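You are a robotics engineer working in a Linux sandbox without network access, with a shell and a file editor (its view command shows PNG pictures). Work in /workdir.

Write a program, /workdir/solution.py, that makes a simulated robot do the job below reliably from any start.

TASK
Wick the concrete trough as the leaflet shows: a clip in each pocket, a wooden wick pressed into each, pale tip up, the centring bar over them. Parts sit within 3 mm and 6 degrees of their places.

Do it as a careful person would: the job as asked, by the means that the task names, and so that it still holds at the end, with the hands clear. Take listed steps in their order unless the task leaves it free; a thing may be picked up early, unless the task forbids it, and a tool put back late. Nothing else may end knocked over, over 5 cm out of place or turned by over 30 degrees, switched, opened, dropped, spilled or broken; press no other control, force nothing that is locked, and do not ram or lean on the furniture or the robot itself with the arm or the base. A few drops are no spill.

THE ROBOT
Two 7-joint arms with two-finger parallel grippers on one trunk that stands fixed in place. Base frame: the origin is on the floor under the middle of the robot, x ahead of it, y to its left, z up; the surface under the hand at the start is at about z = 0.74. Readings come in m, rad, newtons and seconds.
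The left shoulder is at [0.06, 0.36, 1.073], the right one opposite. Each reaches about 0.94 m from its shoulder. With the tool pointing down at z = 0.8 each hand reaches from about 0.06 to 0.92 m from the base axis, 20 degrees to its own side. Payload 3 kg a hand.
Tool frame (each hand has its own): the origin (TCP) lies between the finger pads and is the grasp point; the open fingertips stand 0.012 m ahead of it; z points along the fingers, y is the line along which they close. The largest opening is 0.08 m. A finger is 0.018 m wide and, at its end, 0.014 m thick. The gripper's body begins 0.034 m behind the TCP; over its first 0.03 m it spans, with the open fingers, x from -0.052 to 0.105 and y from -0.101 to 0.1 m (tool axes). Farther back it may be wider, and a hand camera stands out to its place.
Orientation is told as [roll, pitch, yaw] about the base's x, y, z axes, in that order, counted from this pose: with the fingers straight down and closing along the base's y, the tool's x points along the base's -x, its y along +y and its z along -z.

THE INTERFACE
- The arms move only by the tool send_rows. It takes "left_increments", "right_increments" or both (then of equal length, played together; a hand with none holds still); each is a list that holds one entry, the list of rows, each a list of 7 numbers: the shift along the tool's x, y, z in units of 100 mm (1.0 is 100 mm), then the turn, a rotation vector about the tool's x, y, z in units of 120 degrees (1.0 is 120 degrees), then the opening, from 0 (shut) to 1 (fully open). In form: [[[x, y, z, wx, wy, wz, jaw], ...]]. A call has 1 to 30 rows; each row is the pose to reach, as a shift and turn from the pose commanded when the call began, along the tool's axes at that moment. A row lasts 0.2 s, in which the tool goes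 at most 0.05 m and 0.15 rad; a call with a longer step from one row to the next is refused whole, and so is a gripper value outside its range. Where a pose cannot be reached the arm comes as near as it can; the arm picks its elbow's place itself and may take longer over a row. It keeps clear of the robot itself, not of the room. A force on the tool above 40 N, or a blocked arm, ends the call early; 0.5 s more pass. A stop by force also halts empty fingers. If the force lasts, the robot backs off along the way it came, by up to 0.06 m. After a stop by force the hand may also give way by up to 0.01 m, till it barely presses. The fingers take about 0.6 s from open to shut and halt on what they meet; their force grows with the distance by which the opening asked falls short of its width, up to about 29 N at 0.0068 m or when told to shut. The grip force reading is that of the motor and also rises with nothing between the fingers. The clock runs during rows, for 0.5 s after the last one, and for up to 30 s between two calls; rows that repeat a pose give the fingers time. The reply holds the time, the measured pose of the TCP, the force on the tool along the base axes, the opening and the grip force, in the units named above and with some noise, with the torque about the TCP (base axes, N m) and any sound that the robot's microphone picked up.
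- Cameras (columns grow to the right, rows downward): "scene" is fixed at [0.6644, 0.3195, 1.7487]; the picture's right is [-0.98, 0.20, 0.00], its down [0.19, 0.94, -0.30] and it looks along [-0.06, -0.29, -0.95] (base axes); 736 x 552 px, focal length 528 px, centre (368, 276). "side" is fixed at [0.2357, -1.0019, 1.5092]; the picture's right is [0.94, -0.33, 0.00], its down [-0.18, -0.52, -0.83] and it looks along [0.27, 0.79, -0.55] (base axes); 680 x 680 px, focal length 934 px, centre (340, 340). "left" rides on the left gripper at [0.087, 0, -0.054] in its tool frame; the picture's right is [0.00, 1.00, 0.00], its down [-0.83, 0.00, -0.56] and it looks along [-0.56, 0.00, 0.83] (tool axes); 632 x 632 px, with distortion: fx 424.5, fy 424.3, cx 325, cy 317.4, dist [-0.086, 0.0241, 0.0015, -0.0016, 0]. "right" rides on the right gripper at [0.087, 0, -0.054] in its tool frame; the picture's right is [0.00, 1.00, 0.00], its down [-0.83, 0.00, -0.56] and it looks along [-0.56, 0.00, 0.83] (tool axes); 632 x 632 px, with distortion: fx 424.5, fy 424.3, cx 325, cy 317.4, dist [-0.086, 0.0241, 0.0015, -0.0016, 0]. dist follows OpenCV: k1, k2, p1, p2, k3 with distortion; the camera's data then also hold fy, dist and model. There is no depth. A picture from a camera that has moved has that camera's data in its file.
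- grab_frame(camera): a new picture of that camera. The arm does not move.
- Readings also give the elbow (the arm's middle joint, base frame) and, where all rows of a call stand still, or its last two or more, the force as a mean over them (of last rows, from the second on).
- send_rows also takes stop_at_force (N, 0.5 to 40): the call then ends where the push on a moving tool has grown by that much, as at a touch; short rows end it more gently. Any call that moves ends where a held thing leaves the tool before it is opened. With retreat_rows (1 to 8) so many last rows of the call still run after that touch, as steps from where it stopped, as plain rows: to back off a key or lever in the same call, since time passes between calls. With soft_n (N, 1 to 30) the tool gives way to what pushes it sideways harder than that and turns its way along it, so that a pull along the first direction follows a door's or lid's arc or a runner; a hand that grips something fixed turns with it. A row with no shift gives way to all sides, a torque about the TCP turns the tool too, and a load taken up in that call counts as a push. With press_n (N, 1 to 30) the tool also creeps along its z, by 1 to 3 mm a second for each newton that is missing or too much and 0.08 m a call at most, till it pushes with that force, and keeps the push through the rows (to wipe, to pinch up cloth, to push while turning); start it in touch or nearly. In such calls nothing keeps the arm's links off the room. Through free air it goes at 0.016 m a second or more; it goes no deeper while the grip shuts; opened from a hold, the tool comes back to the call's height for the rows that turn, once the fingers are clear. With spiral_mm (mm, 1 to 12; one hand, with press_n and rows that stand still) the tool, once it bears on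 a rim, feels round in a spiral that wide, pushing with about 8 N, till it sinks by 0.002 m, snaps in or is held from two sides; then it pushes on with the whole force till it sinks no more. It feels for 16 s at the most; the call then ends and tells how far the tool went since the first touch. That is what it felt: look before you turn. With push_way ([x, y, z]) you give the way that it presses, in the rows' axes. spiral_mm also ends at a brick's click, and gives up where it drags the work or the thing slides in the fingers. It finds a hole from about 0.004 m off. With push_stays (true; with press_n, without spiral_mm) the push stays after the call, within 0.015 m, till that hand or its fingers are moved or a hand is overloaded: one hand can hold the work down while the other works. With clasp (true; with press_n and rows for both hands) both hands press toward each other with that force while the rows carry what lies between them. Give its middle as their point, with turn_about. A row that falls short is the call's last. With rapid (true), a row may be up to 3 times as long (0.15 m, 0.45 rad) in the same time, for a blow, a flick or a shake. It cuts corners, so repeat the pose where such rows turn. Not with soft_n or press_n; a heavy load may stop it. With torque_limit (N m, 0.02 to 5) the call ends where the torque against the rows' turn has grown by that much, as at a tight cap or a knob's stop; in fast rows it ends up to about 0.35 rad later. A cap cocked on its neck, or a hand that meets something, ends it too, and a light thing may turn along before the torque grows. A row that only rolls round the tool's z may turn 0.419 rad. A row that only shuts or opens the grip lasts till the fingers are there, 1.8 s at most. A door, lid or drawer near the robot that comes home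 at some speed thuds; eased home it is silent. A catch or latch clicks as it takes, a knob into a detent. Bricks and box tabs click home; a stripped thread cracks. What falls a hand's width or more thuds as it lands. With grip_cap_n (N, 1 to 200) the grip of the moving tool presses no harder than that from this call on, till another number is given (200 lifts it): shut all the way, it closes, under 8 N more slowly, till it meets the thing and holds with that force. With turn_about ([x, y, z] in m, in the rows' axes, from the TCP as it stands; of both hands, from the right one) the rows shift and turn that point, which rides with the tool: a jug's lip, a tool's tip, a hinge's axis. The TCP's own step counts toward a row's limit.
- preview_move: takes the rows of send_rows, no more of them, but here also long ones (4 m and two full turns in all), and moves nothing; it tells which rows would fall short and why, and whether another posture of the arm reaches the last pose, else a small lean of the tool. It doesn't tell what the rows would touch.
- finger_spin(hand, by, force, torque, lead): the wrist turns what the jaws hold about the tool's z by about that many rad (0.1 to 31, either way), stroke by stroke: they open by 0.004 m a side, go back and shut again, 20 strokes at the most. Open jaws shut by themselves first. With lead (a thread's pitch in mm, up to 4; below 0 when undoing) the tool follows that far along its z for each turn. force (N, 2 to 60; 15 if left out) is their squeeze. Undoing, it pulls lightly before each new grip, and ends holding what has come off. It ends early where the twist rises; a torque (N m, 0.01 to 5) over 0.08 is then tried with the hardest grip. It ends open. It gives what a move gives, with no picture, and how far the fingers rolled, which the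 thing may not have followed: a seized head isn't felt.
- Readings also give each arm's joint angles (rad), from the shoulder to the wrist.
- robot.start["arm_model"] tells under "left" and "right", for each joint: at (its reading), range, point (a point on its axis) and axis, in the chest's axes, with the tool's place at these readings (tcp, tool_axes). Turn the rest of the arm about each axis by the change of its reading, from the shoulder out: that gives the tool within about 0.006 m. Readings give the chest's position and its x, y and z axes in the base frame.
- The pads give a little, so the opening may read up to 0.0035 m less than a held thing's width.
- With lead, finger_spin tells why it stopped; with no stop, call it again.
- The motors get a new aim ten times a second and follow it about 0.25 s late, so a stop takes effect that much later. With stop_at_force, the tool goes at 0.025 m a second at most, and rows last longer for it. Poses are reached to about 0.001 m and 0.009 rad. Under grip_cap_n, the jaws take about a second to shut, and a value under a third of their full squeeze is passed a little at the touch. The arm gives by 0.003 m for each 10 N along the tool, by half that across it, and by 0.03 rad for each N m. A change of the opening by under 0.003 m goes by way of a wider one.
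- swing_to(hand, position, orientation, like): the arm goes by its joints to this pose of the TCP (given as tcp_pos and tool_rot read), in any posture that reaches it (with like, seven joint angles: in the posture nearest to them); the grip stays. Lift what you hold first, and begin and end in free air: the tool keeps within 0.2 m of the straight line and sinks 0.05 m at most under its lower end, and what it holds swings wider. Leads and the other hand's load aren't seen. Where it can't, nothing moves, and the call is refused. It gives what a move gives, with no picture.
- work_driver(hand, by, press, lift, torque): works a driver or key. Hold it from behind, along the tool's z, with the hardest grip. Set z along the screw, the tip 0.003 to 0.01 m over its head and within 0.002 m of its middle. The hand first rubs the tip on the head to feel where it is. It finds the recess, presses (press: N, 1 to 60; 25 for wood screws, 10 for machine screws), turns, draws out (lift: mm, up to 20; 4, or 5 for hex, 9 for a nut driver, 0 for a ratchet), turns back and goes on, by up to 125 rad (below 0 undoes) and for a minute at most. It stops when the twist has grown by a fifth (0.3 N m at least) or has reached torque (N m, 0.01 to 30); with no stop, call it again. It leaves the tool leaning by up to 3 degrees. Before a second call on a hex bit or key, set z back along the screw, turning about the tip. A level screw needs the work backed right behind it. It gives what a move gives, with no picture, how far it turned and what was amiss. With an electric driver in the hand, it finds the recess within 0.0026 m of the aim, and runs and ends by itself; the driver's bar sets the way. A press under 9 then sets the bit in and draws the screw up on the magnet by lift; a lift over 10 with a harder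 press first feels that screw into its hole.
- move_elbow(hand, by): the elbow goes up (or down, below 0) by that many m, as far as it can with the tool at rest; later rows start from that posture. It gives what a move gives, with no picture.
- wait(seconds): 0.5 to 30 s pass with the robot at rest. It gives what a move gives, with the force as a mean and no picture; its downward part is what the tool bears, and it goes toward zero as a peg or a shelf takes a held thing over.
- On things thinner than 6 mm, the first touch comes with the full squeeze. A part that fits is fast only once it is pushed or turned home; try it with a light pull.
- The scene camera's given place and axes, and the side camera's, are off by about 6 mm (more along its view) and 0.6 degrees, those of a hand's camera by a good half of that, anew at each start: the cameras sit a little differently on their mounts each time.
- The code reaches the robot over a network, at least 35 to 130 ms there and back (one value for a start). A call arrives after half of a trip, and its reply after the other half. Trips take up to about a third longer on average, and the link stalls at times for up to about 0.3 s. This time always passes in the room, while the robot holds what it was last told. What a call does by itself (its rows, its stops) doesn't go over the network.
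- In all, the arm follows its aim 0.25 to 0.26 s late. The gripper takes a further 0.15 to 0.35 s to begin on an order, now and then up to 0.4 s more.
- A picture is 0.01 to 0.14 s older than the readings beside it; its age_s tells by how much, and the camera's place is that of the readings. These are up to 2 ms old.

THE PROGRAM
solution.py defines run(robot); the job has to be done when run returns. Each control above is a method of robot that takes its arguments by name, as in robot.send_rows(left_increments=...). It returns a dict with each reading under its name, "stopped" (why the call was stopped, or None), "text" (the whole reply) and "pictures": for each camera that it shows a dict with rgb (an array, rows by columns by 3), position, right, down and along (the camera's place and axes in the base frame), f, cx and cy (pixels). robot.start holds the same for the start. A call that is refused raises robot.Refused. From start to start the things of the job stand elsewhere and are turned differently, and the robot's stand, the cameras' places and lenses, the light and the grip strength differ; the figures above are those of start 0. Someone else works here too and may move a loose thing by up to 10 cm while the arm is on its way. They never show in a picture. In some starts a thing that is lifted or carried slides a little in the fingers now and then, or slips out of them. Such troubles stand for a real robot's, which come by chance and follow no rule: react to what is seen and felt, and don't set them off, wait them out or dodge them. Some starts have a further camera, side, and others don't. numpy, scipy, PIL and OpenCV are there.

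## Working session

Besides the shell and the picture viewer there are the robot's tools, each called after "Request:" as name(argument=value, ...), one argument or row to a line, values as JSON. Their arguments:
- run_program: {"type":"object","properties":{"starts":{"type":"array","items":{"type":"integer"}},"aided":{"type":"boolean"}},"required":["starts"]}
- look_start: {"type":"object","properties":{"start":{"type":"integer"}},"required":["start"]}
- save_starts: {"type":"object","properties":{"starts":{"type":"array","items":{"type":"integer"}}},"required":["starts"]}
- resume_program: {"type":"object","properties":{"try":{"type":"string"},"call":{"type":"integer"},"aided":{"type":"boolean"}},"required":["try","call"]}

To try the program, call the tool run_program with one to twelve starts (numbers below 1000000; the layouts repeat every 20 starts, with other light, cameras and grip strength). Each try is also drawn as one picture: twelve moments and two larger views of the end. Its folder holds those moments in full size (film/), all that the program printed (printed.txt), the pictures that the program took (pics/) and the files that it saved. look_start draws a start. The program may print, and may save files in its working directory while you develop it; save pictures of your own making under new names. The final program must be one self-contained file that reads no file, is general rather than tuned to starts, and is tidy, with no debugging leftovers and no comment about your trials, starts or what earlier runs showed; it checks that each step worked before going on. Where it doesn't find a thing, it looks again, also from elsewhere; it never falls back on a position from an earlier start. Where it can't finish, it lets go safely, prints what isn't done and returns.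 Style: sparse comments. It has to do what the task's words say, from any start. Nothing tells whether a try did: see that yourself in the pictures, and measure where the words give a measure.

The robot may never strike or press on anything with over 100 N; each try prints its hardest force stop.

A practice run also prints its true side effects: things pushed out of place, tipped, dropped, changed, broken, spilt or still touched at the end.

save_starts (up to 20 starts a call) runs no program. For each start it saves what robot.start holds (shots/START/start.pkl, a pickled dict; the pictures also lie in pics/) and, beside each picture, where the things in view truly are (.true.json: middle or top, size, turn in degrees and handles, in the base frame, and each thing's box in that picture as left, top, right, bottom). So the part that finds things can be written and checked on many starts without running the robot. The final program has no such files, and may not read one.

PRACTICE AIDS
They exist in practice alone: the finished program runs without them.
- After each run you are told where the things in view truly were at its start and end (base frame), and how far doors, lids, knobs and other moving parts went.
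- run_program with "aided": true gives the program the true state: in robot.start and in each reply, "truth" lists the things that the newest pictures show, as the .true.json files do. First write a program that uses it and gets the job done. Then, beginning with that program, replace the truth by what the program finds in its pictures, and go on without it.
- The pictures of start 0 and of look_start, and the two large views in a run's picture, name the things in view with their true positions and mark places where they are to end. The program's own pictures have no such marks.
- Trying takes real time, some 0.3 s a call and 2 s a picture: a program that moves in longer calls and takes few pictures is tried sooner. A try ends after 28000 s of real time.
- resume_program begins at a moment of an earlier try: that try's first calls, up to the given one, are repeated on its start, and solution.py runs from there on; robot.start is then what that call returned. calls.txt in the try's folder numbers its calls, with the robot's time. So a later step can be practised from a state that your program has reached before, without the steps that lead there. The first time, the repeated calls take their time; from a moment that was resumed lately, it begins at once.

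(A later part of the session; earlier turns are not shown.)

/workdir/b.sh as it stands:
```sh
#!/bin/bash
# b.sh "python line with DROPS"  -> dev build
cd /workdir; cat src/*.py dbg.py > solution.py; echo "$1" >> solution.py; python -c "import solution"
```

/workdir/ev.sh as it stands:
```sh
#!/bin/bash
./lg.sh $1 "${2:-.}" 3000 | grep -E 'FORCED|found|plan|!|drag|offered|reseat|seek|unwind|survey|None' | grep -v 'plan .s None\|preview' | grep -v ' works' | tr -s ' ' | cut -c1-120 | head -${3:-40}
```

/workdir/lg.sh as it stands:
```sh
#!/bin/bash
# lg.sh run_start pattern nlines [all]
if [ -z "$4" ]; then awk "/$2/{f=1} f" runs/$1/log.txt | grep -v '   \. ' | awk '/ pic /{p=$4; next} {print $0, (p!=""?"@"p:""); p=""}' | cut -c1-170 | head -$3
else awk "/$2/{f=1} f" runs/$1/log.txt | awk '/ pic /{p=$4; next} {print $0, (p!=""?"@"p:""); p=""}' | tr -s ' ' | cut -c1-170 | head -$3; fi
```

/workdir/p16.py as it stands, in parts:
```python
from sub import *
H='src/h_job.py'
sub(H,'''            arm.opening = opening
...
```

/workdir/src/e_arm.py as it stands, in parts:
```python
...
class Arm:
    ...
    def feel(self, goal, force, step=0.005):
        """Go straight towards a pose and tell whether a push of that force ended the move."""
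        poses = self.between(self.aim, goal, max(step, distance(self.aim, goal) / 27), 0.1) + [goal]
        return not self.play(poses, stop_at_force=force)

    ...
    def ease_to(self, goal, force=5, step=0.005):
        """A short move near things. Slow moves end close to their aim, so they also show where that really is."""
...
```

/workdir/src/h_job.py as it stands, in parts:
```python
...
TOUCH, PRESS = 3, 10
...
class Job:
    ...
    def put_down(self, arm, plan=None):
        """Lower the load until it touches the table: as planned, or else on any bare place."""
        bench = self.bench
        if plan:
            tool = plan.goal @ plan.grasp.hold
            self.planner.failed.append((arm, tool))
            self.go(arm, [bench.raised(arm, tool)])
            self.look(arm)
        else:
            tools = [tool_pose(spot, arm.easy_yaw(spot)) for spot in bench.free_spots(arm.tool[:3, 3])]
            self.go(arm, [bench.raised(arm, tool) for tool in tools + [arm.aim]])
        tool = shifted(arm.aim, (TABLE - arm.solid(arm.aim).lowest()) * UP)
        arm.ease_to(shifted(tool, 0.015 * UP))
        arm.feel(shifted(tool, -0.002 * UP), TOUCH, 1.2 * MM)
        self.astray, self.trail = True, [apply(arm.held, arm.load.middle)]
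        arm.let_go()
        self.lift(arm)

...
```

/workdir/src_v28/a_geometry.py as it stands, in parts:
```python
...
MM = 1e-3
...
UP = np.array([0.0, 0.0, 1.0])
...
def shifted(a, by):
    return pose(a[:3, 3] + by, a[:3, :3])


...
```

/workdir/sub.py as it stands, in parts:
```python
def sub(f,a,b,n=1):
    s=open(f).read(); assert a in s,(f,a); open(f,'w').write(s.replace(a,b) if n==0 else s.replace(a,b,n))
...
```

Request:
run_program(
  starts=[209,43,41,11,27,38,35,39],
  aided=true,
)

```text
start 209: the program ran to its end; ended at 619 s after 399 calls; force stops 0; side effects: none; picture: runs/034_start209/film.png
truly, at the start (base frame, m): concrete trough middle [0.576, 0.112, 0.763], turned -141.0 degrees; wick clip middle [0.608, 0.328, 0.751], turned 35.0 degrees; wick clip middle [0.52, 0.316, 0.751], turned 176.0 degrees; wick clip middle [0.665, 0.26, 0.751], turned 70.0 degrees; centring bar middle [0.392, -0.133, 0.748], turned -103.0 degrees; wooden wick middle [0.578, -0.047, 0.781], turned -82.0 degrees; wooden wick middle [0.585, -0.096, 0.781], turned -82.0 degrees; wooden wick middle [0.592, -0.146, 0.781], turned -82.0 degrees; wick block middle [0.586, -0.096, 0.753], turned -82.0 degrees; leaflet middle [0.861, 0.08, 0.873], turned -96.0 degrees
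truly, at the end (base frame, m): concrete trough middle [0.572, 0.114, 0.763], turned -143.0 degrees; wick clip middle [0.571, 0.114, 0.758], turned 37.0 degrees; wick clip middle [0.621, 0.151, 0.758], turned 37.0 degrees; wick clip middle [0.522, 0.077, 0.758], turned 37.0 degrees; centring bar middle [0.572, 0.115, 0.785], turned -143.0 degrees; wooden wick middle [0.621, 0.151, 0.786], turned -143.0 degrees; wooden wick middle [0.522, 0.077, 0.786], turned -143.0 degrees; wooden wick middle [0.571, 0.114, 0.786], turned -143.0 degrees
forced clip 0.63
Setback: dropped for a test.
Setback: the clip is not where it was.
The trough is wicked.
cpu 100 s, 94 pictures, 306 MB

start 43: the program ran to its end; ended at 612 s after 411 calls; force stops 0; side effects: none; picture: runs/034_start43/film.png
truly, at the start (base frame, m): concrete trough middle [0.525, 0.029, 0.763], turned -173.0 degrees; wick clip middle [0.692, 0.199, 0.751], turned -60.0 degrees; wick clip middle [0.572, 0.13, 0.751], turned -30.0 degrees; wick clip middle [0.687, 0.09, 0.751], turned 93.0 degrees; centring bar middle [0.49, -0.219, 0.748], turned 105.0 degrees; wooden wick middle [0.677, -0.193, 0.781], turned -92.0 degrees; wooden wick middle [0.676, -0.243, 0.781], turned -92.0 degrees; wooden wick middle [0.674, -0.293, 0.781], turned -92.0 degrees; wick block middle [0.677, -0.243, 0.753], turned -92.0 degrees; wooden lid middle [0.888, 0.42, 0.819], turned -96.0 degrees; candle middle [0.888, 0.42, 0.78], turned -96.0 degrees; leaflet middle [0.859, -0.057, 0.873], turned -89.0 degrees
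truly, at the end (base frame, m): concrete trough middle [0.524, 0.027, 0.763], turned -173.0 degrees; wick clip middle [0.586, 0.035, 0.758], turned 7.0 degrees; wick clip middle [0.462, 0.02, 0.758], turned -173.0 degrees; wick clip middle [0.524, 0.028, 0.758], turned 7.0 degrees; centring bar middle [0.525, 0.029, 0.785], turned 7.0 degrees; wooden wick middle [0.586, 0.035, 0.786], turned -173.0 degrees; wooden wick middle [0.524, 0.028, 0.786], turned -173.0 degrees; wooden wick middle [0.462, 0.02, 0.786], turned -173.0 degrees
forced clip 0.99
Setback: dropped for a test.
The trough is wicked.
cpu 97 s, 94 pictures, 313 MB

start 41: the program ran to its end; ended at 705 s after 466 calls; force stops 0; side effects: none; picture: runs/034_start41/film.png
truly, at the start (base frame, m): concrete trough middle [0.628, 0.144, 0.763], turned -96.0 degrees; wick clip middle [0.673, 0.331, 0.751], turned 26.0 degrees; wick clip middle [0.641, 0.568, 0.751], turned 124.0 degrees; wick clip middle [0.565, 0.532, 0.751], turned 111.0 degrees; centring bar middle [0.466, -0.121, 0.748], turned 19.0 degrees; wooden wick middle [0.789, -0.085, 0.781], turned -127.0 degrees; wooden wick middle [0.759, -0.125, 0.781], turned -127.0 degrees; wooden wick middle [0.729, -0.165, 0.781], turned -127.0 degrees; wick block middle [0.76, -0.126, 0.753], turned -127.0 degrees; sealed wax carton middle [0.938, -0.35, 0.81], turned -96.0 degrees; leaflet middle [0.852, 0.223, 0.873], turned -105.0 degrees
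truly, at the end (base frame, m): concrete trough middle [0.62, 0.145, 0.763], turned -96.0 degrees; wick clip middle [0.614, 0.084, 0.758], turned -96.0 degrees; wick clip middle [0.626, 0.207, 0.758], turned 84.0 degrees; wick clip middle [0.62, 0.146, 0.758], turned 85.0 degrees; centring bar middle [0.62, 0.145, 0.785], turned 85.0 degrees; wooden wick middle [0.62, 0.146, 0.786], turned -96.0 degrees; wooden wick middle [0.614, 0.084, 0.786], turned -96.0 degrees; wooden wick middle [0.626, 0.207, 0.786], turned -95.0 degrees
Setback: the clip slipped out of the fingers.
Setback: the clip is not where it was.
forced clip 1.00
Setback: dropped for a test.
The trough is wicked.
cpu 88 s, 107 pictures, 330 MB

start 11: the program ran to its end; ended at 979 s after 624 calls; force stops 0; side effects: none; picture: runs/034_start11/film.png
truly, at the start (base frame, m): concrete trough middle [0.487, 0.211, 0.763], turned 10.0 degrees; wick clip middle [0.772, 0.185, 0.751], turned -86.0 degrees; wick clip middle [0.653, 0.074, 0.751], turned 10.0 degrees; wick clip middle [0.684, 0.39, 0.751], turned 49.0 degrees; centring bar middle [0.404, -0.139, 0.748], turned -40.0 degrees; wooden wick middle [0.671, -0.096, 0.781], turned -89.0 degrees; wooden wick middle [0.672, -0.146, 0.781], turned -89.0 degrees; wooden wick middle [0.674, -0.196, 0.781], turned -89.0 degrees; wick block middle [0.673, -0.146, 0.753], turned -89.0 degrees; leaflet middle [0.822, -0.064, 0.873], turned -90.0 degrees; wooden lid middle [0.888, 0.47, 0.819], turned -96.0 degrees
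truly, at the end (base frame, m): concrete trough middle [0.486, 0.21, 0.763], turned 10.0 degrees; wick clip middle [0.424, 0.199, 0.758], turned -171.0 degrees; wick clip middle [0.486, 0.21, 0.758], turned -170.0 degrees; wick clip middle [0.547, 0.22, 0.758], turned 10.0 degrees; centring bar middle [0.485, 0.21, 0.785], turned 10.0 degrees; wooden wick middle [0.424, 0.199, 0.786], turned 10.0 degrees; wooden wick middle [0.486, 0.21, 0.786], turned -170.0 degrees; wooden wick middle [0.547, 0.22, 0.786], turned -170.0 degrees
forced clip 0.73
Setback: dropped for a test.
Setback: the centring bar is not where it was.
The trough is wicked.
cpu 102 s, 117 pictures, 336 MB

start 27: the program ran to its end; ended at 768 s after 506 calls; force stops 0; side effects: none; picture: runs/034_start27/film.png
truly, at the start (base frame, m): concrete trough middle [0.425, 0.017, 0.763], turned -99.0 degrees; wick clip middle [0.657, 0.059, 0.751], turned 135.0 degrees; wick clip middle [0.487, 0.198, 0.751], turned 114.0 degrees; wick clip middle [0.659, 0.13, 0.751], turned -141.0 degrees; centring bar middle [0.525, -0.31, 0.748], turned -64.0 degrees; wooden wick middle [0.652, -0.231, 0.781], turned -97.0 degrees; wooden wick middle [0.646, -0.281, 0.781], turned -97.0 degrees; wooden wick middle [0.64, -0.331, 0.781], turned -97.0 degrees; wick block middle [0.647, -0.281, 0.753], turned -97.0 degrees; leaflet middle [0.831, -0.015, 0.873], turned -84.0 degrees; sealed wax carton middle [0.888, -0.55, 0.81], turned -96.0 degrees
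truly, at the end (base frame, m): concrete trough middle [0.425, 0.018, 0.763], turned -99.0 degrees; wick clip middle [0.425, 0.018, 0.758], turned 81.0 degrees; wick clip middle [0.435, 0.079, 0.758], turned -99.0 degrees; wick clip middle [0.415, -0.044, 0.758], turned -99.0 degrees; centring bar middle [0.424, 0.017, 0.785], turned -99.0 degrees; wooden wick middle [0.415, -0.044, 0.786], turned -99.0 degrees; wooden wick middle [0.425, 0.018, 0.786], turned -99.0 degrees; wooden wick middle [0.435, 0.079, 0.786], turned -99.0 degrees
forced clip 1.00
Setback: dropped for a test.
The trough is wicked.
cpu 90 s, 106 pictures, 322 MB

start 38: the program ran to its end; ended at 925 s after 562 calls; force stops 0; side effects: none; picture: runs/034_start38/film.png
truly, at the start (base frame, m): concrete trough middle [0.726, 0.08, 0.763], turned 71.0 degrees; wick clip middle [0.725, 0.282, 0.751], turned 3.0 degrees; wick clip middle [0.651, 0.278, 0.751], turned 161.0 degrees; wick clip middle [0.597, 0.148, 0.751], turned 178.0 degrees; centring bar middle [0.48, 0.032, 0.748], turned 90.0 degrees; wooden wick middle [0.658, -0.201, 0.781], turned -81.0 degrees; wooden wick middle [0.666, -0.251, 0.781], turned -81.0 degrees; wooden wick middle [0.674, -0.3, 0.781], turned -81.0 degrees; wick block middle [0.667, -0.251, 0.753], turned -81.0 degrees
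truly, at the end (base frame, m): concrete trough middle [0.721, 0.083, 0.763], turned 72.0 degrees; wick clip middle [0.702, 0.024, 0.758], turned -108.0 degrees; wick clip middle [0.74, 0.142, 0.758], turned 72.0 degrees; wick clip middle [0.721, 0.083, 0.758], turned 72.0 degrees; centring bar middle [0.721, 0.084, 0.785], turned 72.0 degrees; wooden wick middle [0.74, 0.142, 0.786], turned -108.0 degrees; wooden wick middle [0.721, 0.083, 0.786], turned -108.0 degrees; wooden wick middle [0.702, 0.024, 0.786], turned -108.0 degrees
forced clip 0.80
Setback: dropped for a test.
Setback: the clip slipped out of the fingers.
Setback: the left hand touched something on its way.
Setback: the clip slipped out of the fingers.
The trough is wicked.
cpu 190 s, 121 pictures, 345 MB

start 35: the program ran to its end; ended at 556 s after 388 calls; force stops 0; side effects: none; picture: runs/034_start35/film.png
truly, at the start (base frame, m): concrete trough middle [0.544, 0.079, 0.763], turned -151.0 degrees; wick clip middle [0.561, -0.111, 0.751], turned 79.0 degrees; wick clip middle [0.667, 0.221, 0.751], turned -122.0 degrees; wick clip middle [0.699, 0.159, 0.751], turned -11.0 degrees; centring bar middle [0.419, -0.187, 0.748], turned -172.0 degrees; wooden wick middle [0.683, -0.176, 0.781], turned -70.0 degrees; wooden wick middle [0.7, -0.223, 0.781], turned -70.0 degrees; wooden wick middle [0.717, -0.27, 0.781], turned -70.0 degrees; wick block middle [0.701, -0.222, 0.753], turned -70.0 degrees
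truly, at the end (base frame, m): concrete trough middle [0.545, 0.079, 0.763], turned -151.0 degrees; wick clip middle [0.599, 0.109, 0.758], turned 29.0 degrees; wick clip middle [0.545, 0.079, 0.758], turned -151.0 degrees; wick clip middle [0.49, 0.049, 0.758], turned -151.0 degrees; centring bar middle [0.545, 0.08, 0.785], turned -151.0 degrees; wooden wick middle [0.599, 0.109, 0.786], turned -151.0 degrees; wooden wick middle [0.545, 0.079, 0.786], turned -151.0 degrees; wooden wick middle [0.49, 0.049, 0.786], turned -151.0 degrees
forced clip 0.75
Setback: dropped for a test.
The trough is wicked.
cpu 66 s, 91 pictures, 304 MB

start 39: the program ran to its end; ended at 564 s after 387 calls; force stops 0; side effects: none; picture: runs/034_start39/film.png
truly, at the start (base frame, m): concrete trough middle [0.609, 0.072, 0.763], turned 152.0 degrees; wick clip middle [0.779, 0.061, 0.751], turned 21.0 degrees; wick clip middle [0.71, 0.261, 0.751], turned 47.0 degrees; wick clip middle [0.587, 0.272, 0.751], turned -155.0 degrees; centring bar middle [0.431, -0.22, 0.748], turned -44.0 degrees; wooden wick middle [0.665, -0.215, 0.781], turned -101.0 degrees; wooden wick middle [0.655, -0.264, 0.781], turned -101.0 degrees; wooden wick middle [0.646, -0.313, 0.781], turned -101.0 degrees; wick block middle [0.656, -0.264, 0.753], turned -101.0 degrees; leaflet middle [0.921, 0.016, 0.873], turned -90.0 degrees
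truly, at the end (base frame, m): concrete trough middle [0.528, 0.12, 0.763], turned 152.0 degrees; wick clip middle [0.528, 0.12, 0.758], turned -27.0 degrees; wick clip middle [0.473, 0.148, 0.758], turned 152.0 degrees; wick clip middle [0.583, 0.092, 0.758], turned 153.0 degrees; centring bar middle [0.528, 0.12, 0.785], turned -28.0 degrees; wooden wick middle [0.473, 0.148, 0.786], turned -27.0 degrees; wooden wick middle [0.528, 0.12, 0.786], turned -28.0 degrees; wooden wick middle [0.583, 0.092, 0.786], turned -27.0 degrees
Setback: the trough is not where it was.
forced clip 0.58
Setback: dropped for a test.
The trough is wicked.
cpu 73 s, 90 pictures, 310 MB
```

```bash
cd /workdir; cp -r src src_v34; cat src/*.py > solution.py; for s in 41 209 38; do echo == $s; tr -s ' ' < runs/034_start$s/log.txt | grep -v ' pic \|preview' | awk '{h[NR]=$0} /meas trough/{s=$0; gsub(/[\[\]]/," ",s); n=split(s,a," "); if (sqrt(a[4]*a[4]+a[5]*a[5])>1.8) {for(i=NR-14;i<NR;i++) if (h[i] ~ /pres|STOP|>|load|!/) print substr(h[i],1,150); print "** " substr($0,1,100)}}' | tail -14; done
```

```text
== 41
 343.3 load clip change [-0.34 0.01 0.22 0.08 -0.05 0.03] sup 0.81 [1.15 0.88 0.11 0.71]
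 347.3 #248 . l 16 [634.8 204.5 774.8] w5.6 e0.1,-0.2,9.1 q0.3 stop=3 STOP the force on the tool ch 
 363.5 #249 . l 2 [629.4 205.3 769.3] w5.6 e-5.4,0.8,-5.5 q0.3 pres=5 STOP it sank and bears again, 
 367.1 > inspect
**  380.9 meas trough [ 0.24 -3.83 -0.17 0.01 0.05 1.08] sup 0.97
 420.7 load clip change [-0.68 0.03 0.45 0.06 0.2 0.19] sup 0.76 [1.8 1.73 0.82 0.78]
 424.8 #290 . l 16 [624.3 143.1 774.7] w5.8 e0.2,-0.9,8.8 q0.3 stop=3 STOP the force on the tool ch 
 440.4 #291 . l 2 [619.6 144.6 769.5] w5.8 e-4.7,1.5,-5.2 q0.3 pres=5 STOP it sank and bears again, 
 444.2 > inspect
**  457.6 meas trough [-1.22 -4.38 0.13 -0.03 0.02 -0.3 ] sup 0.97
== 209
 126.1 load clip change [ 0.28 0.04 -0.4 0.09 0.4 0.07] sup 0.88 [ 0.51 1.82 0.7 -0.55]
 130.9 #99 . l 16 [528.2 74.2 772.6] w6.2 e-0.2,0.2,7.2 q0.6 stop=3 STOP the force on the tool ch 
 148.9 #100 . l 2 [523.2 77.4 768.8] w6.2 e-5.0,3.2,-3.8 [-4.5, 0.4, 5.6] q0.6 pres=5 
 154.1 > inspect
**  165.8 meas trough [ 1.67 -5.19 -0.39 0.02 0. -1.39] sup 0.97
== 38
 293.4 load clip change [-0.58 0. 0.58 0.01 -0.18 0.06] sup 0.95 [-1.04 0.05 0.18 -0.25]
 297.3 #203 . l 16 [726.3 79.7 773.2] w6.1 e0.7,1.0,9.5 q0.4 stop=3 STOP the force on the tool ch 
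 304.3 #204 . l 2 [723.7 81.4 768.3] w6.1 e-2.6,1.7,-4.9 q0.4 pres=5 STOP it sank and bears again, 
 307.9 > inspect
**  321.2 meas trough [-1.03 -2.21 -0.01 -0.03 -0.01 0.05] sup 0.92
 633.4 load clip change [-0.31 -0.1 0.53 -0.45 -0.72 0.07] sup 0.93 [0.28 2.22 2.49 1.94]
 637.5 #374 . l 16 [744. 139.7 774.2] w6.2 e-0.3,-0.5,8.0 q0.1 stop=3 STOP the force on the tool ch 
 655.4 #375 . l 2 [740. 140.1 768.3] w6.2 e-4.0,0.4,-5.9 [-4.8, -1.5, 3.9] q0.1 pres=5 
 660.3 > inspect
**  673.8 meas trough [ 0.14 -3.45 0.24 0. 0.05 1.18] sup 0.98
```

```bash
cd /workdir && for r in 025 026 027 030; do for d in runs/${r}_*; do s=${d##*start}; x=$(grep -o "the [a-z ]* slipped" $d/printed.txt | awk '{printf "%s,",$(NF-1)}'); [ -n "$x" ] && echo -n "$s($((s%20))):$x "; done; done; echo; grep -h "slipped" runs/*/printed.txt | sort | uniq -c; for r in 025 026 027 034; do echo $r $(cat runs/${r}_*/log.txt | grep -c '> insert') $(cat runs/${r}_*/log.txt | grep 'pres=5' | grep -c ' w[56]\.') $(cat runs/${r}_*/log.txt | grep 'pres=5' | grep -c ' w2[0-9]\.'); done
```

```text
103(3):clip, 114(14):clip, 115(15):clip, 131(11):wick, 126(6):clip, 151(11):clip,wick, 200(0):clip, 208(8):clip, 209(9):clip, 
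      1 Setback: the centring bar slipped out of the fingers
      3 Setback: the centring bar slipped out of the fingers.
      4 Setback: the clip slipped out of the fingers
     28 Setback: the clip slipped out of the fingers.
      7 Setback: the wick slipped out of the fingers.
025 71 17 0
026 76 20 0
027 72 22 0
034 59 17 1
```

```bash
cd /workdir && ./b.sh "DROPS = {'wick': (0.15, 1.1)}; SEED = 12"
```

```text
(no output)
```

Request:
run_program(
  starts=[60,62,64,65,67,72,73,76],
  aided=true,
)

```text
start 60: the program ran to its end; ended at 572 s after 389 calls; force stops 0; side effects: none; picture: runs/035_start60/film.png
truly, at the start (base frame, m): concrete trough middle [0.652, 0.044, 0.763], turned 83.0 degrees; wick clip middle [0.687, 0.4, 0.751], turned 28.0 degrees; wick clip middle [0.67, 0.263, 0.751], turned 58.0 degrees; wick clip middle [0.755, 0.143, 0.751], turned 106.0 degrees; centring bar middle [0.487, -0.25, 0.748], turned -131.0 degrees; wooden wick middle [0.698, -0.217, 0.781], turned -87.0 degrees; wooden wick middle [0.7, -0.267, 0.781], turned -87.0 degrees; wooden wick middle [0.703, -0.317, 0.781], turned -87.0 degrees; wick block middle [0.702, -0.267, 0.753], turned -87.0 degrees; wooden lid middle [0.988, 0.37, 0.819], turned -96.0 degrees
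truly, at the end (base frame, m): concrete trough middle [0.652, 0.045, 0.763], turned 84.0 degrees; wick clip middle [0.652, 0.045, 0.758], turned -96.0 degrees; wick clip middle [0.659, 0.106, 0.758], turned 84.0 degrees; wick clip middle [0.645, -0.017, 0.758], turned 84.0 degrees; centring bar middle [0.652, 0.044, 0.785], turned -97.0 degrees; wooden wick middle [0.652, 0.045, 0.786], turned -96.0 degrees; wooden wick middle [0.659, 0.106, 0.786], turned -96.0 degrees; wooden wick middle [0.645, -0.017, 0.786], turned -96.0 degrees
forced wick 0.70
Setback: dropped for a test.
The trough is wicked.
cpu 70 s, 94 pictures, 345 MB

start 62: the program ran to its end; ended at 759 s after 514 calls; force stops 0; side effects: none; picture: runs/035_start62/film.png
truly, at the start (base frame, m): concrete trough middle [0.59, -0.001, 0.763], turned -3.0 degrees; wick clip middle [0.763, -0.005, 0.751], turned -141.0 degrees; wick clip middle [0.495, 0.274, 0.751], turned 52.0 degrees; wick clip middle [0.683, 0.216, 0.751], turned -138.0 degrees; centring bar middle [0.586, -0.2, 0.748], turned 124.0 degrees; wooden wick middle [0.785, -0.163, 0.781], turned -108.0 degrees; wooden wick middle [0.77, -0.21, 0.781], turned -108.0 degrees; wooden wick middle [0.754, -0.258, 0.781], turned -108.0 degrees; wick block middle [0.771, -0.211, 0.753], turned -108.0 degrees
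truly, at the end (base frame, m): concrete trough middle [0.59, -0.001, 0.763], turned -3.0 degrees; wick clip middle [0.651, -0.005, 0.758], turned 177.0 degrees; wick clip middle [0.528, 0.002, 0.758], turned 177.0 degrees; wick clip middle [0.59, -0.001, 0.758], turned -3.0 degrees; centring bar middle [0.59, -0.001, 0.785], turned -4.0 degrees; wooden wick middle [0.528, 0.002, 0.786], turned 177.0 degrees; wooden wick middle [0.651, -0.005, 0.786], turned 177.0 degrees; wooden wick middle [0.59, -0.001, 0.786], turned 177.0 degrees
Setback: the clip is not where it was.
Setback: the clip slipped out of the fingers.
forced wick 0.37
Setback: dropped for a test.
Setback: the centring bar slipped out of the fingers.
The trough is wicked.
cpu 95 s, 113 pictures, 394 MB

start 64: the program ran to its end; ended at 698 s after 443 calls; force stops 0; side effects: none; picture: runs/035_start64/film.png
truly, at the start (base frame, m): concrete trough middle [0.516, 0.078, 0.763], turned 172.0 degrees; wick clip middle [0.691, 0.189, 0.751], turned 177.0 degrees; wick clip middle [0.535, 0.367, 0.751], turned -110.0 degrees; wick clip middle [0.625, 0.286, 0.751], turned 116.0 degrees; centring bar middle [0.549, -0.175, 0.748], turned -103.0 degrees; wooden wick middle [0.65, -0.093, 0.781], turned -94.0 degrees; wooden wick middle [0.647, -0.143, 0.781], turned -94.0 degrees; wooden wick middle [0.644, -0.193, 0.781], turned -94.0 degrees; wick block middle [0.648, -0.143, 0.753], turned -94.0 degrees; leaflet middle [0.841, 0.003, 0.873], turned -94.0 degrees
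truly, at the end (base frame, m): concrete trough middle [0.514, 0.078, 0.763], turned 172.0 degrees; wick clip middle [0.576, 0.071, 0.758], turned 172.0 degrees; wick clip middle [0.453, 0.087, 0.758], turned -8.0 degrees; wick clip middle [0.514, 0.079, 0.758], turned 172.0 degrees; centring bar middle [0.515, 0.079, 0.785], turned -8.0 degrees; wooden wick middle [0.453, 0.087, 0.786], turned -8.0 degrees; wooden wick middle [0.514, 0.079, 0.786], turned -8.0 degrees; wooden wick middle [0.576, 0.071, 0.786], turned -8.0 degrees
forced wick 0.26
Setback: dropped for a test.
The trough is wicked.
cpu 82 s, 97 pictures, 356 MB

start 65: the program ran to its end; ended at 740 s after 483 calls; force stops 0; side effects: none; picture: runs/035_start65/film.png
truly, at the start (base frame, m): concrete trough middle [0.662, 0.182, 0.763], turned -107.0 degrees; wick clip middle [0.505, -0.028, 0.751], turned 92.0 degrees; wick clip middle [0.456, 0.124, 0.751], turned -36.0 degrees; wick clip middle [0.549, 0.046, 0.751], turned -123.0 degrees; centring bar middle [0.347, -0.073, 0.748], turned 149.0 degrees; wooden wick middle [0.668, -0.076, 0.781], turned -102.0 degrees; wooden wick middle [0.658, -0.125, 0.781], turned -102.0 degrees; wooden wick middle [0.647, -0.174, 0.781], turned -102.0 degrees; wick block middle [0.659, -0.125, 0.753], turned -102.0 degrees; sealed wax carton middle [0.888, -0.4, 0.81], turned -96.0 degrees
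truly, at the end (base frame, m): concrete trough middle [0.661, 0.182, 0.763], turned -107.0 degrees; wick clip middle [0.679, 0.241, 0.758], turned 73.0 degrees; wick clip middle [0.661, 0.182, 0.758], turned -107.0 degrees; wick clip middle [0.642, 0.123, 0.758], turned -108.0 degrees; centring bar middle [0.661, 0.183, 0.785], turned 73.0 degrees; wooden wick middle [0.642, 0.123, 0.786], turned 73.0 degrees; wooden wick middle [0.679, 0.241, 0.786], turned -107.0 degrees; wooden wick middle [0.661, 0.182, 0.786], turned -107.0 degrees
forced wick 0.58
Setback: dropped for a test.
Setback: the left hand touched something on its way.
Setback: the left hand touched something on its way.
Setback: the left hand touched something on its way.
Setback: the left hand touched something on its way.
Setback: the left hand touched something on its way.
Setback: the left hand touched something on its way.
Setback: the left hand touched something on its way.
Setback: the left hand touched something on its way.
Setback: the left hand touched something on its way.
Setback: the wick slipped out of the fingers.
The trough is wicked.
cpu 113 s, 105 pictures, 366 MB

start 67: the program ran to its end; ended at 645 s after 438 calls; force stops 0; side effects: none; picture: runs/035_start67/film.png
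truly, at the start (base frame, m): concrete trough middle [0.425, 0.017, 0.763], turned -99.0 degrees; wick clip middle [0.657, 0.059, 0.751], turned 135.0 degrees; wick clip middle [0.487, 0.198, 0.751], turned 114.0 degrees; wick clip middle [0.659, 0.13, 0.751], turned -141.0 degrees; centring bar middle [0.525, -0.31, 0.748], turned -64.0 degrees; wooden wick middle [0.652, -0.231, 0.781], turned -97.0 degrees; wooden wick middle [0.646, -0.281, 0.781], turned -97.0 degrees; wooden wick middle [0.64, -0.331, 0.781], turned -97.0 degrees; wick block middle [0.647, -0.281, 0.753], turned -97.0 degrees; leaflet middle [0.831, -0.015, 0.873], turned -84.0 degrees
truly, at the end (base frame, m): concrete trough middle [0.422, 0.017, 0.763], turned -100.0 degrees; wick clip middle [0.422, 0.017, 0.758], turned 80.0 degrees; wick clip middle [0.432, 0.078, 0.758], turned 80.0 degrees; wick clip middle [0.412, -0.044, 0.758], turned -100.0 degrees; centring bar middle [0.422, 0.018, 0.785], turned -99.0 degrees; wooden wick middle [0.412, -0.044, 0.786], turned -100.0 degrees; wooden wick middle [0.422, 0.017, 0.786], turned -100.0 degrees; wooden wick middle [0.432, 0.078, 0.786], turned -100.0 degrees
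forced wick 0.78
Setback: dropped for a test.
The trough is wicked.
cpu 65 s, 94 pictures, 334 MB

start 72: the program ran to its end; ended at 937 s after 551 calls; force stops 0; side effects: none; picture: runs/035_start72/film.png
truly, at the start (base frame, m): concrete trough middle [0.45, 0.04, 0.763], turned -104.0 degrees; wick clip middle [0.423, 0.243, 0.751], turned -60.0 degrees; wick clip middle [0.665, 0.2, 0.751], turned 34.0 degrees; wick clip middle [0.577, 0.102, 0.751], turned -17.0 degrees; centring bar middle [0.467, -0.236, 0.748], turned 82.0 degrees; wooden wick middle [0.606, -0.175, 0.781], turned -93.0 degrees; wooden wick middle [0.603, -0.225, 0.781], turned -93.0 degrees; wooden wick middle [0.601, -0.275, 0.781], turned -93.0 degrees; leaflet middle [0.843, 0.08, 0.873], turned -100.0 degrees; wick block middle [0.604, -0.225, 0.753], turned -93.0 degrees; sealed wax carton middle [0.888, -0.45, 0.81], turned -96.0 degrees; wooden lid middle [0.888, 0.47, 0.819], turned -96.0 degrees
truly, at the end (base frame, m): concrete trough middle [0.45, 0.043, 0.763], turned -105.0 degrees; wick clip middle [0.466, 0.103, 0.758], turned -105.0 degrees; wick clip middle [0.434, -0.018, 0.758], turned 75.0 degrees; wick clip middle [0.449, 0.043, 0.758], turned -105.0 degrees; centring bar middle [0.45, 0.043, 0.785], turned 76.0 degrees; wooden wick middle [0.434, -0.018, 0.786], turned -105.0 degrees; wooden wick middle [0.449, 0.043, 0.786], turned -104.0 degrees; wooden wick middle [0.466, 0.103, 0.786], turned -105.0 degrees
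Setback: the clip slipped out of the fingers.
forced wick 0.19
Setback: dropped for a test.
Setback: the centring bar slipped out of the fingers.
The trough is wicked.
cpu 151 s, 121 pictures, 407 MB

start 73: the program ran to its end; ended at 807 s after 523 calls; force stops 0; side effects: none; picture: runs/035_start73/film.png
truly, at the start (base frame, m): concrete trough middle [0.644, 0.063, 0.763], turned 159.0 degrees; wick clip middle [0.513, 0.324, 0.751], turned 79.0 degrees; wick clip middle [0.697, 0.273, 0.751], turned 137.0 degrees; wick clip middle [0.904, 0.215, 0.751], turned 142.0 degrees; centring bar middle [0.59, -0.235, 0.748], turned 86.0 degrees; wooden wick middle [0.71, -0.081, 0.781], turned -76.0 degrees; wooden wick middle [0.722, -0.13, 0.781], turned -76.0 degrees; wooden wick middle [0.734, -0.179, 0.781], turned -76.0 degrees; wick block middle [0.723, -0.13, 0.753], turned -76.0 degrees; leaflet middle [0.936, -0.064, 0.873], turned -99.0 degrees
truly, at the end (base frame, m): concrete trough middle [0.638, 0.065, 0.763], turned 159.0 degrees; wick clip middle [0.58, 0.087, 0.758], turned 159.0 degrees; wick clip middle [0.695, 0.042, 0.758], turned 159.0 degrees; wick clip middle [0.638, 0.065, 0.758], turned 159.0 degrees; centring bar middle [0.637, 0.064, 0.785], turned 159.0 degrees; wooden wick middle [0.58, 0.087, 0.786], turned -21.0 degrees; wooden wick middle [0.638, 0.065, 0.786], turned -21.0 degrees; wooden wick middle [0.695, 0.042, 0.786], turned 158.0 degrees
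Setback: the left hand touched something on its way.
forced wick 0.26
Setback: dropped for a test.
The trough is wicked.
cpu 97 s, 114 pictures, 399 MB

start 76: the program ran to its end; ended at 630 s after 416 calls; force stops 0; side effects: none; picture: runs/035_start76/film.png
truly, at the start (base frame, m): concrete trough middle [0.494, 0.131, 0.763], turned -11.0 degrees; wick clip middle [0.608, -0.067, 0.751], turned 112.0 degrees; wick clip middle [0.706, 0.056, 0.751], turned 150.0 degrees; wick clip middle [0.583, 0.244, 0.751], turned 6.0 degrees; centring bar middle [0.493, -0.186, 0.748], turned 116.0 degrees; wooden wick middle [0.709, -0.133, 0.781], turned -71.0 degrees; wooden wick middle [0.725, -0.18, 0.781], turned -71.0 degrees; wooden wick middle [0.741, -0.227, 0.781], turned -71.0 degrees; wick block middle [0.726, -0.18, 0.753], turned -71.0 degrees; leaflet middle [0.849, 0.208, 0.873], turned -88.0 degrees; sealed wax carton middle [0.888, -0.4, 0.81], turned -96.0 degrees
truly, at the end (base frame, m): concrete trough middle [0.494, 0.131, 0.763], turned -11.0 degrees; wick clip middle [0.493, 0.131, 0.758], turned 170.0 degrees; wick clip middle [0.555, 0.12, 0.758], turned 170.0 degrees; wick clip middle [0.432, 0.143, 0.758], turned -11.0 degrees; centring bar middle [0.493, 0.131, 0.785], turned 169.0 degrees; wooden wick middle [0.555, 0.12, 0.786], turned -10.0 degrees; wooden wick middle [0.432, 0.143, 0.786], turned -10.0 degrees; wooden wick middle [0.493, 0.131, 0.786], turned -10.0 degrees
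forced wick 0.31
Setback: dropped for a test.
The trough is wicked.
cpu 63 s, 91 pictures, 348 MB
```

```bash
cd /workdir && cat src/*.py > solution.py; ./ev.sh 035_start65 FORCED 16; n=$(grep -n '! .*touched' runs/035_start65/log.txt | sed -n 1p | cut -d: -f1); sed -n "$((n-12)),$((n+14))p" runs/035_start65/log.txt | tr -s ' ' | cut -c1-150; echo; n=$(grep -n '! .*touched' runs/035_start73/log.txt | sed -n 1p | cut -d: -f1); sed -n "$((n-10)),$((n+1))p" runs/035_start73/log.txt | tr -s ' ' | cut -c1-150
```

```text
 288.3 FORCED DROP wick 0.58 
 289.8 ! Slip('dropped for a test') 
 301.9 found wick [646.91 94.39 776.47] tilt 52 like 0.82 sup 0.72 5s [ 0.09 -1.39 -0.47 52. ] @55
 301.9 plan 6s left w1/21 [ 3.39 4.53 61.92] lean 0>0 tilt 52 [538.99 217.55 745.73] 
 334.1 plan 0s left w1/21 [ 3.75 5. 62.24] lean 1>1 tilt 52 [539.19 217.66 745.62] 
 344.3 ! Setback('the left hand touched something on its way') @58
 344.3 plan 0s left w1/21 [ 3.75 5. 62.24] lean 1>1 tilt 52 [401.06 266.07 745.63] 
 354.9 ! Setback('the left hand touched something on its way') @59
 354.9 plan 0s left w1/21 [ 3.75 5. 62.24] lean 1>1 tilt 52 [539.27 257.6 745.64] 
 365.7 ! Setback('the left hand touched something on its way') @60
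 365.7 plan 0s left w1/21 [ 3.75 5. 62.24] lean 1>1 tilt 52 [441.18 186. 745.62] 
 377.2 ! Setback('the left hand touched something on its way') @61
 377.2 plan 0s left w1/21 [ 3.75 5. 62.24] lean 1>1 tilt 52 [459.23 217.54 745.62] 
 387.1 ! Setback('the left hand touched something on its way') @62
 387.1 plan 0s left w1/21 [ 3.75 5. 62.24] lean 1>1 tilt 52 [441.19 226.04 745.62] 
 398.1 ! Setback('the left hand touched something on its way') @63
 328.3 #231 . l 13 [634.8 79.3 798.4] w21.5 e0.4,0.6,0.6 q0.1 stop=5 
 330.3 #232 . l 3 [634.4 79.2 799.5] w9.4 e-0.1,0.4,1.6 [-0.2, 0.0, 3.9] q0.1 grip=12 
 331.4 #233 . l 3 [634.6 79.3 799.5] w9.4 e0.1,0.5,1.6 [-1.2, 0.7, 3.8] q0.1 grip=12 
 334.1 #234 . l 7 [634. 79.1 823.5] w2.1 e-0.5,0.3,0.6 [0.1, 0.1, 2.0] q0.1 stop=10 
 334.1 > deliver left
 334.1 plan 0s None
 334.1 plan 0s None
 334.1 plan 0s left w1/21 [ 3.75 5. 62.24] lean 1>1 tilt 52 [539.19 217.66 745.62] 
 334.1 > put_down left 
 340.6 #237 . l 12 [506.5 184.8 878.4] w0.6 e-0.7,0.9,0.7 q0.1 
 340.6 #238 pic 58 left
 344.3 #239 . l 17 [507.4 184.9 814.4] w0.6 e0.4,0.5,13.5 q0.1 stop=5 STOP the force on the tool ch 
 344.3 ! Setback('the left hand touched something on its way')
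 344.3 > deliver left
 344.3 plan 0s None
 344.3 plan 0s None
 344.3 plan 0s left w1/21 [ 3.75 5. 62.24] lean 1>1 tilt 52 [401.06 266.07 745.63] 
 344.3 > put_down left 
 351.2 #242 . l 17 [402.1 219.4 877.7] w0.6 e1.0,-0.0,-0.2 q0.0 
 351.2 #243 pic 59 left
 354.9 #244 . l 17 [401.8 219.3 813.9] w0.6 e0.5,0.1,13.1 q0.0 stop=5 STOP the force on the tool ch 
 354.9 ! Setback('the left hand touched something on its way')
 354.9 > deliver left
 354.9 plan 0s None
 354.9 plan 0s None
 354.9 plan 0s left w1/21 [ 3.75 5. 62.24] lean 1>1 tilt 52 [539.27 257.6 745.64] 
 354.9 > put_down left 

 92.3 found clip [903.09 214.78 750.58] tilt 1 like 0.73 sup 0.87 3s [0.91 0.22 0.42 0. ]
 92.3 plan 0s None
 92.3 plan 0s left w6/19 [ 6. 0. 21.5] lean 30>30 tilt 0 [600. 240. 742.7] 
 92.3 > take clip 
 97.7 #82 . l 3 [861.4 214.5 859.8] w18.4 e-2.4,-0.7,-0.7 q0.3 grip=200 
 99.7 #84 . l 7 [896.7 217.5 845. ] w18.4 e-2.7,-1.2,-1.5 q0.5 
 99.7 #85 pic 23 left
 103.3 #86 . l 14 [897.7 218.6 783.3] w18.4 e-1.2,-0.1,-0.2 q0.5 stop=5 
 103.3 #87 pic 24 left
 106.0 #88 . l 9 [897.3 218. 760.9] w18.4 e-1.7,-0.8,-0.2 q0.5 stop=5 STOP the force on the tool ch 
 106.0 ! Setback('the left hand touched something on its way')
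 106.0 > fetch clip
```

```bash
cd /workdir && python - <<'EOF'
from sub import *
f='src/h_job.py'
sub(f,'''        arm.ease_to(shifted(tool, 0.015 * UP))
        arm.feel(shifted(tool, -0.002 * UP), TOUCH, 1.2 * MM)
''','''        if not arm.feel(shifted(tool, 0.015 * UP), TOUCH, 0.003):
            arm.feel(shifted(tool, -0.002 * UP), TOUCH, 1.2 * MM)
''')
EOF
./b.sh "DROPS = {'wick': (0.75, 1.1)}; SEED = 13"
```

```text
(no output)
```

Request:
run_program(
  starts=[61,63,66,68,69,70,74,77],
  aided=true,
)

```text
start 61: the program ran to its end; ended at 1857 s after 1009 calls; force stops 0; side effects: none; picture: runs/036_start61/film.png
truly, at the start (base frame, m): concrete trough middle [0.628, 0.144, 0.763], turned -96.0 degrees; wick clip middle [0.673, 0.331, 0.751], turned 26.0 degrees; wick clip middle [0.641, 0.568, 0.751], turned 124.0 degrees; wick clip middle [0.565, 0.532, 0.751], turned 111.0 degrees; centring bar middle [0.466, -0.121, 0.748], turned 19.0 degrees; wooden wick middle [0.789, -0.085, 0.781], turned -127.0 degrees; wooden wick middle [0.759, -0.125, 0.781], turned -127.0 degrees; wooden wick middle [0.729, -0.165, 0.781], turned -127.0 degrees; wick block middle [0.76, -0.126, 0.753], turned -127.0 degrees
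truly, at the end (base frame, m): concrete trough middle [0.628, 0.144, 0.763], turned -96.0 degrees; wick clip middle [0.621, 0.082, 0.758], turned -96.0 degrees; wick clip middle [0.635, 0.205, 0.758], turned 84.0 degrees; wick clip middle [0.48, 0.035, 0.751], turned -91.0 degrees; centring bar middle [0.466, -0.121, 0.748], turned 19.0 degrees; wooden wick middle [0.605, 0.146, 0.772], turned -96.0 degrees; wooden wick middle [0.629, 0.114, 0.754], turned -97.0 degrees; wooden wick middle [0.635, 0.205, 0.786], turned -96.0 degrees
Setback: the clip slipped out of the fingers.
Setback: the left arm was stopped.
forced wick 1.00
Setback: dropped for a test.
Setback: the wick slipped out of the fingers.
Setback: the fingers cannot get at the wick.
Setback: the fingers cannot get at the wick.
Setback: the wick was not gripped.
Setback: the wick was not found.
Setback: the clip slipped out of the fingers.
Setback: the clip is not where it was.
Setback: the clip does not go in.
Not done: 1 x clip not in place, 2 x wick not in place, 1 x centring bar not in place.
cpu 488 s, 213 pictures, 503 MB

start 63: the program ran to its end; ended at 637 s after 411 calls; force stops 0; side effects: none; picture: runs/036_start63/film.png
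truly, at the start (base frame, m): concrete trough middle [0.525, 0.029, 0.763], turned -173.0 degrees; wick clip middle [0.692, 0.199, 0.751], turned -60.0 degrees; wick clip middle [0.572, 0.13, 0.751], turned -30.0 degrees; wick clip middle [0.687, 0.09, 0.751], turned 93.0 degrees; centring bar middle [0.49, -0.219, 0.748], turned 105.0 degrees; wooden wick middle [0.677, -0.193, 0.781], turned -91.0 degrees; wooden wick middle [0.676, -0.243, 0.781], turned -91.0 degrees; wooden wick middle [0.674, -0.293, 0.781], turned -91.0 degrees; wick block middle [0.677, -0.243, 0.753], turned -91.0 degrees; leaflet middle [0.859, -0.057, 0.873], turned -89.0 degrees; sealed wax carton middle [0.888, -0.5, 0.81], turned -96.0 degrees; wooden lid middle [0.888, 0.42, 0.819], turned -96.0 degrees
truly, at the end (base frame, m): concrete trough middle [0.525, 0.028, 0.763], turned -173.0 degrees; wick clip middle [0.587, 0.035, 0.758], turned 6.0 degrees; wick clip middle [0.464, 0.021, 0.758], turned -173.0 degrees; wick clip middle [0.526, 0.028, 0.758], turned 7.0 degrees; centring bar middle [0.525, 0.028, 0.785], turned 7.0 degrees; wooden wick middle [0.587, 0.035, 0.786], turned -173.0 degrees; wooden wick middle [0.526, 0.028, 0.786], turned -173.0 degrees; wooden wick middle [0.464, 0.021, 0.786], turned -174.0 degrees
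forced wick 0.87
Setback: dropped for a test.
The trough is wicked.
cpu 101 s, 94 pictures, 338 MB

start 66: the program ran to its end; ended at 816 s after 530 calls; force stops 0; side effects: none; picture: runs/036_start66/film.png
truly, at the start (base frame, m): concrete trough middle [0.605, 0.016, 0.763], turned -47.0 degrees; wick clip middle [0.636, 0.221, 0.751], turned 18.0 degrees; wick clip middle [0.594, 0.318, 0.751], turned 108.0 degrees; wick clip middle [0.424, 0.352, 0.751], turned 118.0 degrees; centring bar middle [0.53, -0.223, 0.748], turned 129.0 degrees; wooden wick middle [0.715, -0.156, 0.781], turned -83.0 degrees; wooden wick middle [0.721, -0.205, 0.781], turned -83.0 degrees; wooden wick middle [0.727, -0.255, 0.781], turned -83.0 degrees; wick block middle [0.722, -0.205, 0.753], turned -83.0 degrees; leaflet middle [0.877, 0.014, 0.873], turned -89.0 degrees
truly, at the end (base frame, m): concrete trough middle [0.605, 0.016, 0.763], turned -47.0 degrees; wick clip middle [0.562, 0.06, 0.758], turned -47.0 degrees; wick clip middle [0.605, 0.016, 0.758], turned 133.0 degrees; wick clip middle [0.647, -0.029, 0.758], turned 133.0 degrees; centring bar middle [0.605, 0.016, 0.785], turned 134.0 degrees; wooden wick middle [0.562, 0.06, 0.786], turned -46.0 degrees; wooden wick middle [0.605, 0.016, 0.786], turned -47.0 degrees; wooden wick middle [0.647, -0.029, 0.786], turned -47.0 degrees
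Setback: the clip is not where it was.
forced wick 0.99
Setback: dropped for a test.
The trough is wicked.
cpu 123 s, 119 pictures, 414 MB

start 68: the program ran to its end; ended at 705 s after 452 calls; force stops 0; side effects: none; picture: runs/036_start68/film.png
truly, at the start (base frame, m): concrete trough middle [0.644, 0.091, 0.763], turned 83.0 degrees; wick clip middle [0.66, 0.319, 0.751], turned -153.0 degrees; wick clip middle [0.578, 0.375, 0.751], turned -133.0 degrees; wick clip middle [0.53, -0.042, 0.751], turned -47.0 degrees; centring bar middle [0.508, -0.217, 0.748], turned 60.0 degrees; wooden wick middle [0.709, -0.223, 0.781], turned -97.0 degrees; wooden wick middle [0.703, -0.273, 0.781], turned -97.0 degrees; wooden wick middle [0.698, -0.322, 0.781], turned -97.0 degrees; wick block middle [0.704, -0.273, 0.753], turned -97.0 degrees; leaflet middle [0.873, 0.082, 0.873], turned -85.0 degrees
truly, at the end (base frame, m): concrete trough middle [0.642, 0.091, 0.763], turned 82.0 degrees; wick clip middle [0.633, 0.029, 0.758], turned 83.0 degrees; wick clip middle [0.641, 0.091, 0.758], turned -98.0 degrees; wick clip middle [0.65, 0.152, 0.758], turned -98.0 degrees; centring bar middle [0.643, 0.09, 0.785], turned 82.0 degrees; wooden wick middle [0.65, 0.152, 0.786], turned -98.0 degrees; wooden wick middle [0.642, 0.091, 0.786], turned -98.0 degrees; wooden wick middle [0.633, 0.029, 0.786], turned -97.0 degrees
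forced wick 1.00
Setback: dropped for a test.
The trough is wicked.
cpu 80 s, 97 pictures, 375 MB

start 69: the program ran to its end; ended at 1145 s after 672 calls; force stops 0; side effects: none; picture: runs/036_start69/film.png
truly, at the start (base frame, m): concrete trough middle [0.576, 0.112, 0.763], turned -141.0 degrees; wick clip middle [0.608, 0.328, 0.751], turned 35.0 degrees; wick clip middle [0.52, 0.317, 0.751], turned 176.0 degrees; wick clip middle [0.665, 0.26, 0.751], turned 70.0 degrees; centring bar middle [0.392, -0.133, 0.748], turned -103.0 degrees; wooden wick middle [0.578, -0.046, 0.781], turned -82.0 degrees; wooden wick middle [0.585, -0.096, 0.781], turned -82.0 degrees; wooden wick middle [0.592, -0.145, 0.781], turned -82.0 degrees; wick block middle [0.586, -0.096, 0.753], turned -82.0 degrees; leaflet middle [0.861, 0.081, 0.873], turned -96.0 degrees; sealed wax carton middle [0.888, -0.35, 0.81], turned -96.0 degrees; wooden lid middle [0.888, 0.57, 0.819], turned -96.0 degrees
truly, at the end (base frame, m): concrete trough middle [0.575, 0.111, 0.763], turned -142.0 degrees; wick clip middle [0.575, 0.111, 0.758], turned -142.0 degrees; wick clip middle [0.624, 0.149, 0.758], turned 38.0 degrees; wick clip middle [0.526, 0.073, 0.758], turned 38.0 degrees; centring bar middle [0.575, 0.11, 0.785], turned -142.0 degrees; wooden wick middle [0.526, 0.073, 0.786], turned -142.0 degrees; wooden wick middle [0.624, 0.149, 0.786], turned -142.0 degrees; wooden wick middle [0.575, 0.111, 0.786], turned -142.0 degrees
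Setback: the clip slipped out of the fingers.
Setback: the left arm was stopped.
Setback: the clip slipped out of the fingers.
Setback: the clip slipped out of the fingers.
Setback: the clip slipped out of the fingers.
Setback: the clip slipped out of the fingers.
forced wick 0.76
Setback: dropped for a test.
The trough is wicked.
cpu 296 s, 143 pictures, 543 MB

start 70: the program ran to its end; ended at 651 s after 436 calls; force stops 0; side effects: none; picture: runs/036_start70/film.png
truly, at the start (base frame, m): concrete trough middle [0.518, 0.286, 0.763], turned -94.0 degrees; wick clip middle [0.676, 0.107, 0.751], turned 37.0 degrees; wick clip middle [0.621, 0.195, 0.751], turned -89.0 degrees; wick clip middle [0.682, 0.236, 0.751], turned -128.0 degrees; centring bar middle [0.506, 0.024, 0.748], turned 177.0 degrees; wooden wick middle [0.617, -0.201, 0.781], turned -87.0 degrees; wooden wick middle [0.619, -0.251, 0.781], turned -87.0 degrees; wooden wick middle [0.622, -0.301, 0.781], turned -87.0 degrees; wick block middle [0.621, -0.251, 0.753], turned -87.0 degrees
truly, at the end (base frame, m): concrete trough middle [0.519, 0.286, 0.763], turned -93.0 degrees; wick clip middle [0.519, 0.287, 0.758], turned 87.0 degrees; wick clip middle [0.522, 0.349, 0.758], turned -93.0 degrees; wick clip middle [0.516, 0.224, 0.758], turned -93.0 degrees; centring bar middle [0.518, 0.286, 0.785], turned 87.0 degrees; wooden wick middle [0.516, 0.224, 0.786], turned -93.0 degrees; wooden wick middle [0.522, 0.349, 0.786], turned -94.0 degrees; wooden wick middle [0.519, 0.287, 0.786], turned -93.0 degrees
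Setback: the clip is not where it was.
forced wick 0.77
Setback: dropped for a test.
The trough is wicked.
cpu 83 s, 96 pictures, 357 MB

start 74: the program ran to its end; ended at 737 s after 467 calls; force stops 0; side effects: none; picture: runs/036_start74/film.png
truly, at the start (base frame, m): concrete trough middle [0.527, 0.124, 0.763], turned 8.0 degrees; wick clip middle [0.616, -0.009, 0.751], turned 17.0 degrees; wick clip middle [0.576, 0.31, 0.751], turned -53.0 degrees; wick clip middle [0.431, 0.408, 0.751], turned -94.0 degrees; centring bar middle [0.394, -0.163, 0.748], turned 95.0 degrees; wooden wick middle [0.57, -0.225, 0.781], turned -57.0 degrees; wooden wick middle [0.597, -0.267, 0.781], turned -57.0 degrees; wooden wick middle [0.624, -0.309, 0.781], turned -57.0 degrees; wick block middle [0.598, -0.267, 0.753], turned -57.0 degrees; leaflet middle [0.845, 0.03, 0.873], turned -86.0 degrees; wooden lid middle [0.888, 0.42, 0.819], turned -96.0 degrees
truly, at the end (base frame, m): concrete trough middle [0.525, 0.124, 0.763], turned 8.0 degrees; wick clip middle [0.587, 0.132, 0.758], turned 8.0 degrees; wick clip middle [0.463, 0.116, 0.758], turned 8.0 degrees; centring bar middle [0.525, 0.123, 0.785], turned 8.0 degrees; wooden wick middle [0.587, 0.132, 0.786], turned -172.0 degrees; wooden wick middle [0.526, 0.124, 0.786], turned -172.0 degrees; wooden wick middle [0.463, 0.115, 0.786], turned -172.0 degrees
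forced wick 0.86
Setback: dropped for a test.
The trough is wicked.
cpu 81 s, 97 pictures, 350 MB

start 77: the program ran to its end; ended at 539 s after 378 calls; force stops 0; side effects: none; picture: runs/036_start77/film.png
truly, at the start (base frame, m): concrete trough middle [0.567, 0.185, 0.763], turned 69.0 degrees; wick clip middle [0.558, 0.034, 0.751], turned 128.0 degrees; wick clip middle [0.751, 0.294, 0.751], turned 164.0 degrees; wick clip middle [0.434, 0.395, 0.751], turned -79.0 degrees; centring bar middle [0.619, -0.315, 0.748], turned -178.0 degrees; wooden wick middle [0.667, 0.016, 0.781], turned -98.0 degrees; wooden wick middle [0.66, -0.034, 0.781], turned -98.0 degrees; wooden wick middle [0.653, -0.083, 0.781], turned -98.0 degrees; wick block middle [0.661, -0.034, 0.753], turned -98.0 degrees; leaflet middle [0.859, 0.035, 0.873], turned -87.0 degrees
truly, at the end (base frame, m): concrete trough middle [0.567, 0.187, 0.763], turned 70.0 degrees; wick clip middle [0.568, 0.186, 0.758], turned 69.0 degrees; wick clip middle [0.546, 0.129, 0.758], turned 69.0 degrees; wick clip middle [0.589, 0.244, 0.758], turned -111.0 degrees; centring bar middle [0.567, 0.188, 0.785], turned -111.0 degrees; wooden wick middle [0.568, 0.186, 0.786], turned -111.0 degrees; wooden wick middle [0.546, 0.129, 0.786], turned -111.0 degrees; wooden wick middle [0.589, 0.244, 0.786], turned -111.0 degrees
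forced wick 0.81
Setback: dropped for a test.
The trough is wicked.
cpu 63 s, 88 pictures, 368 MB
```

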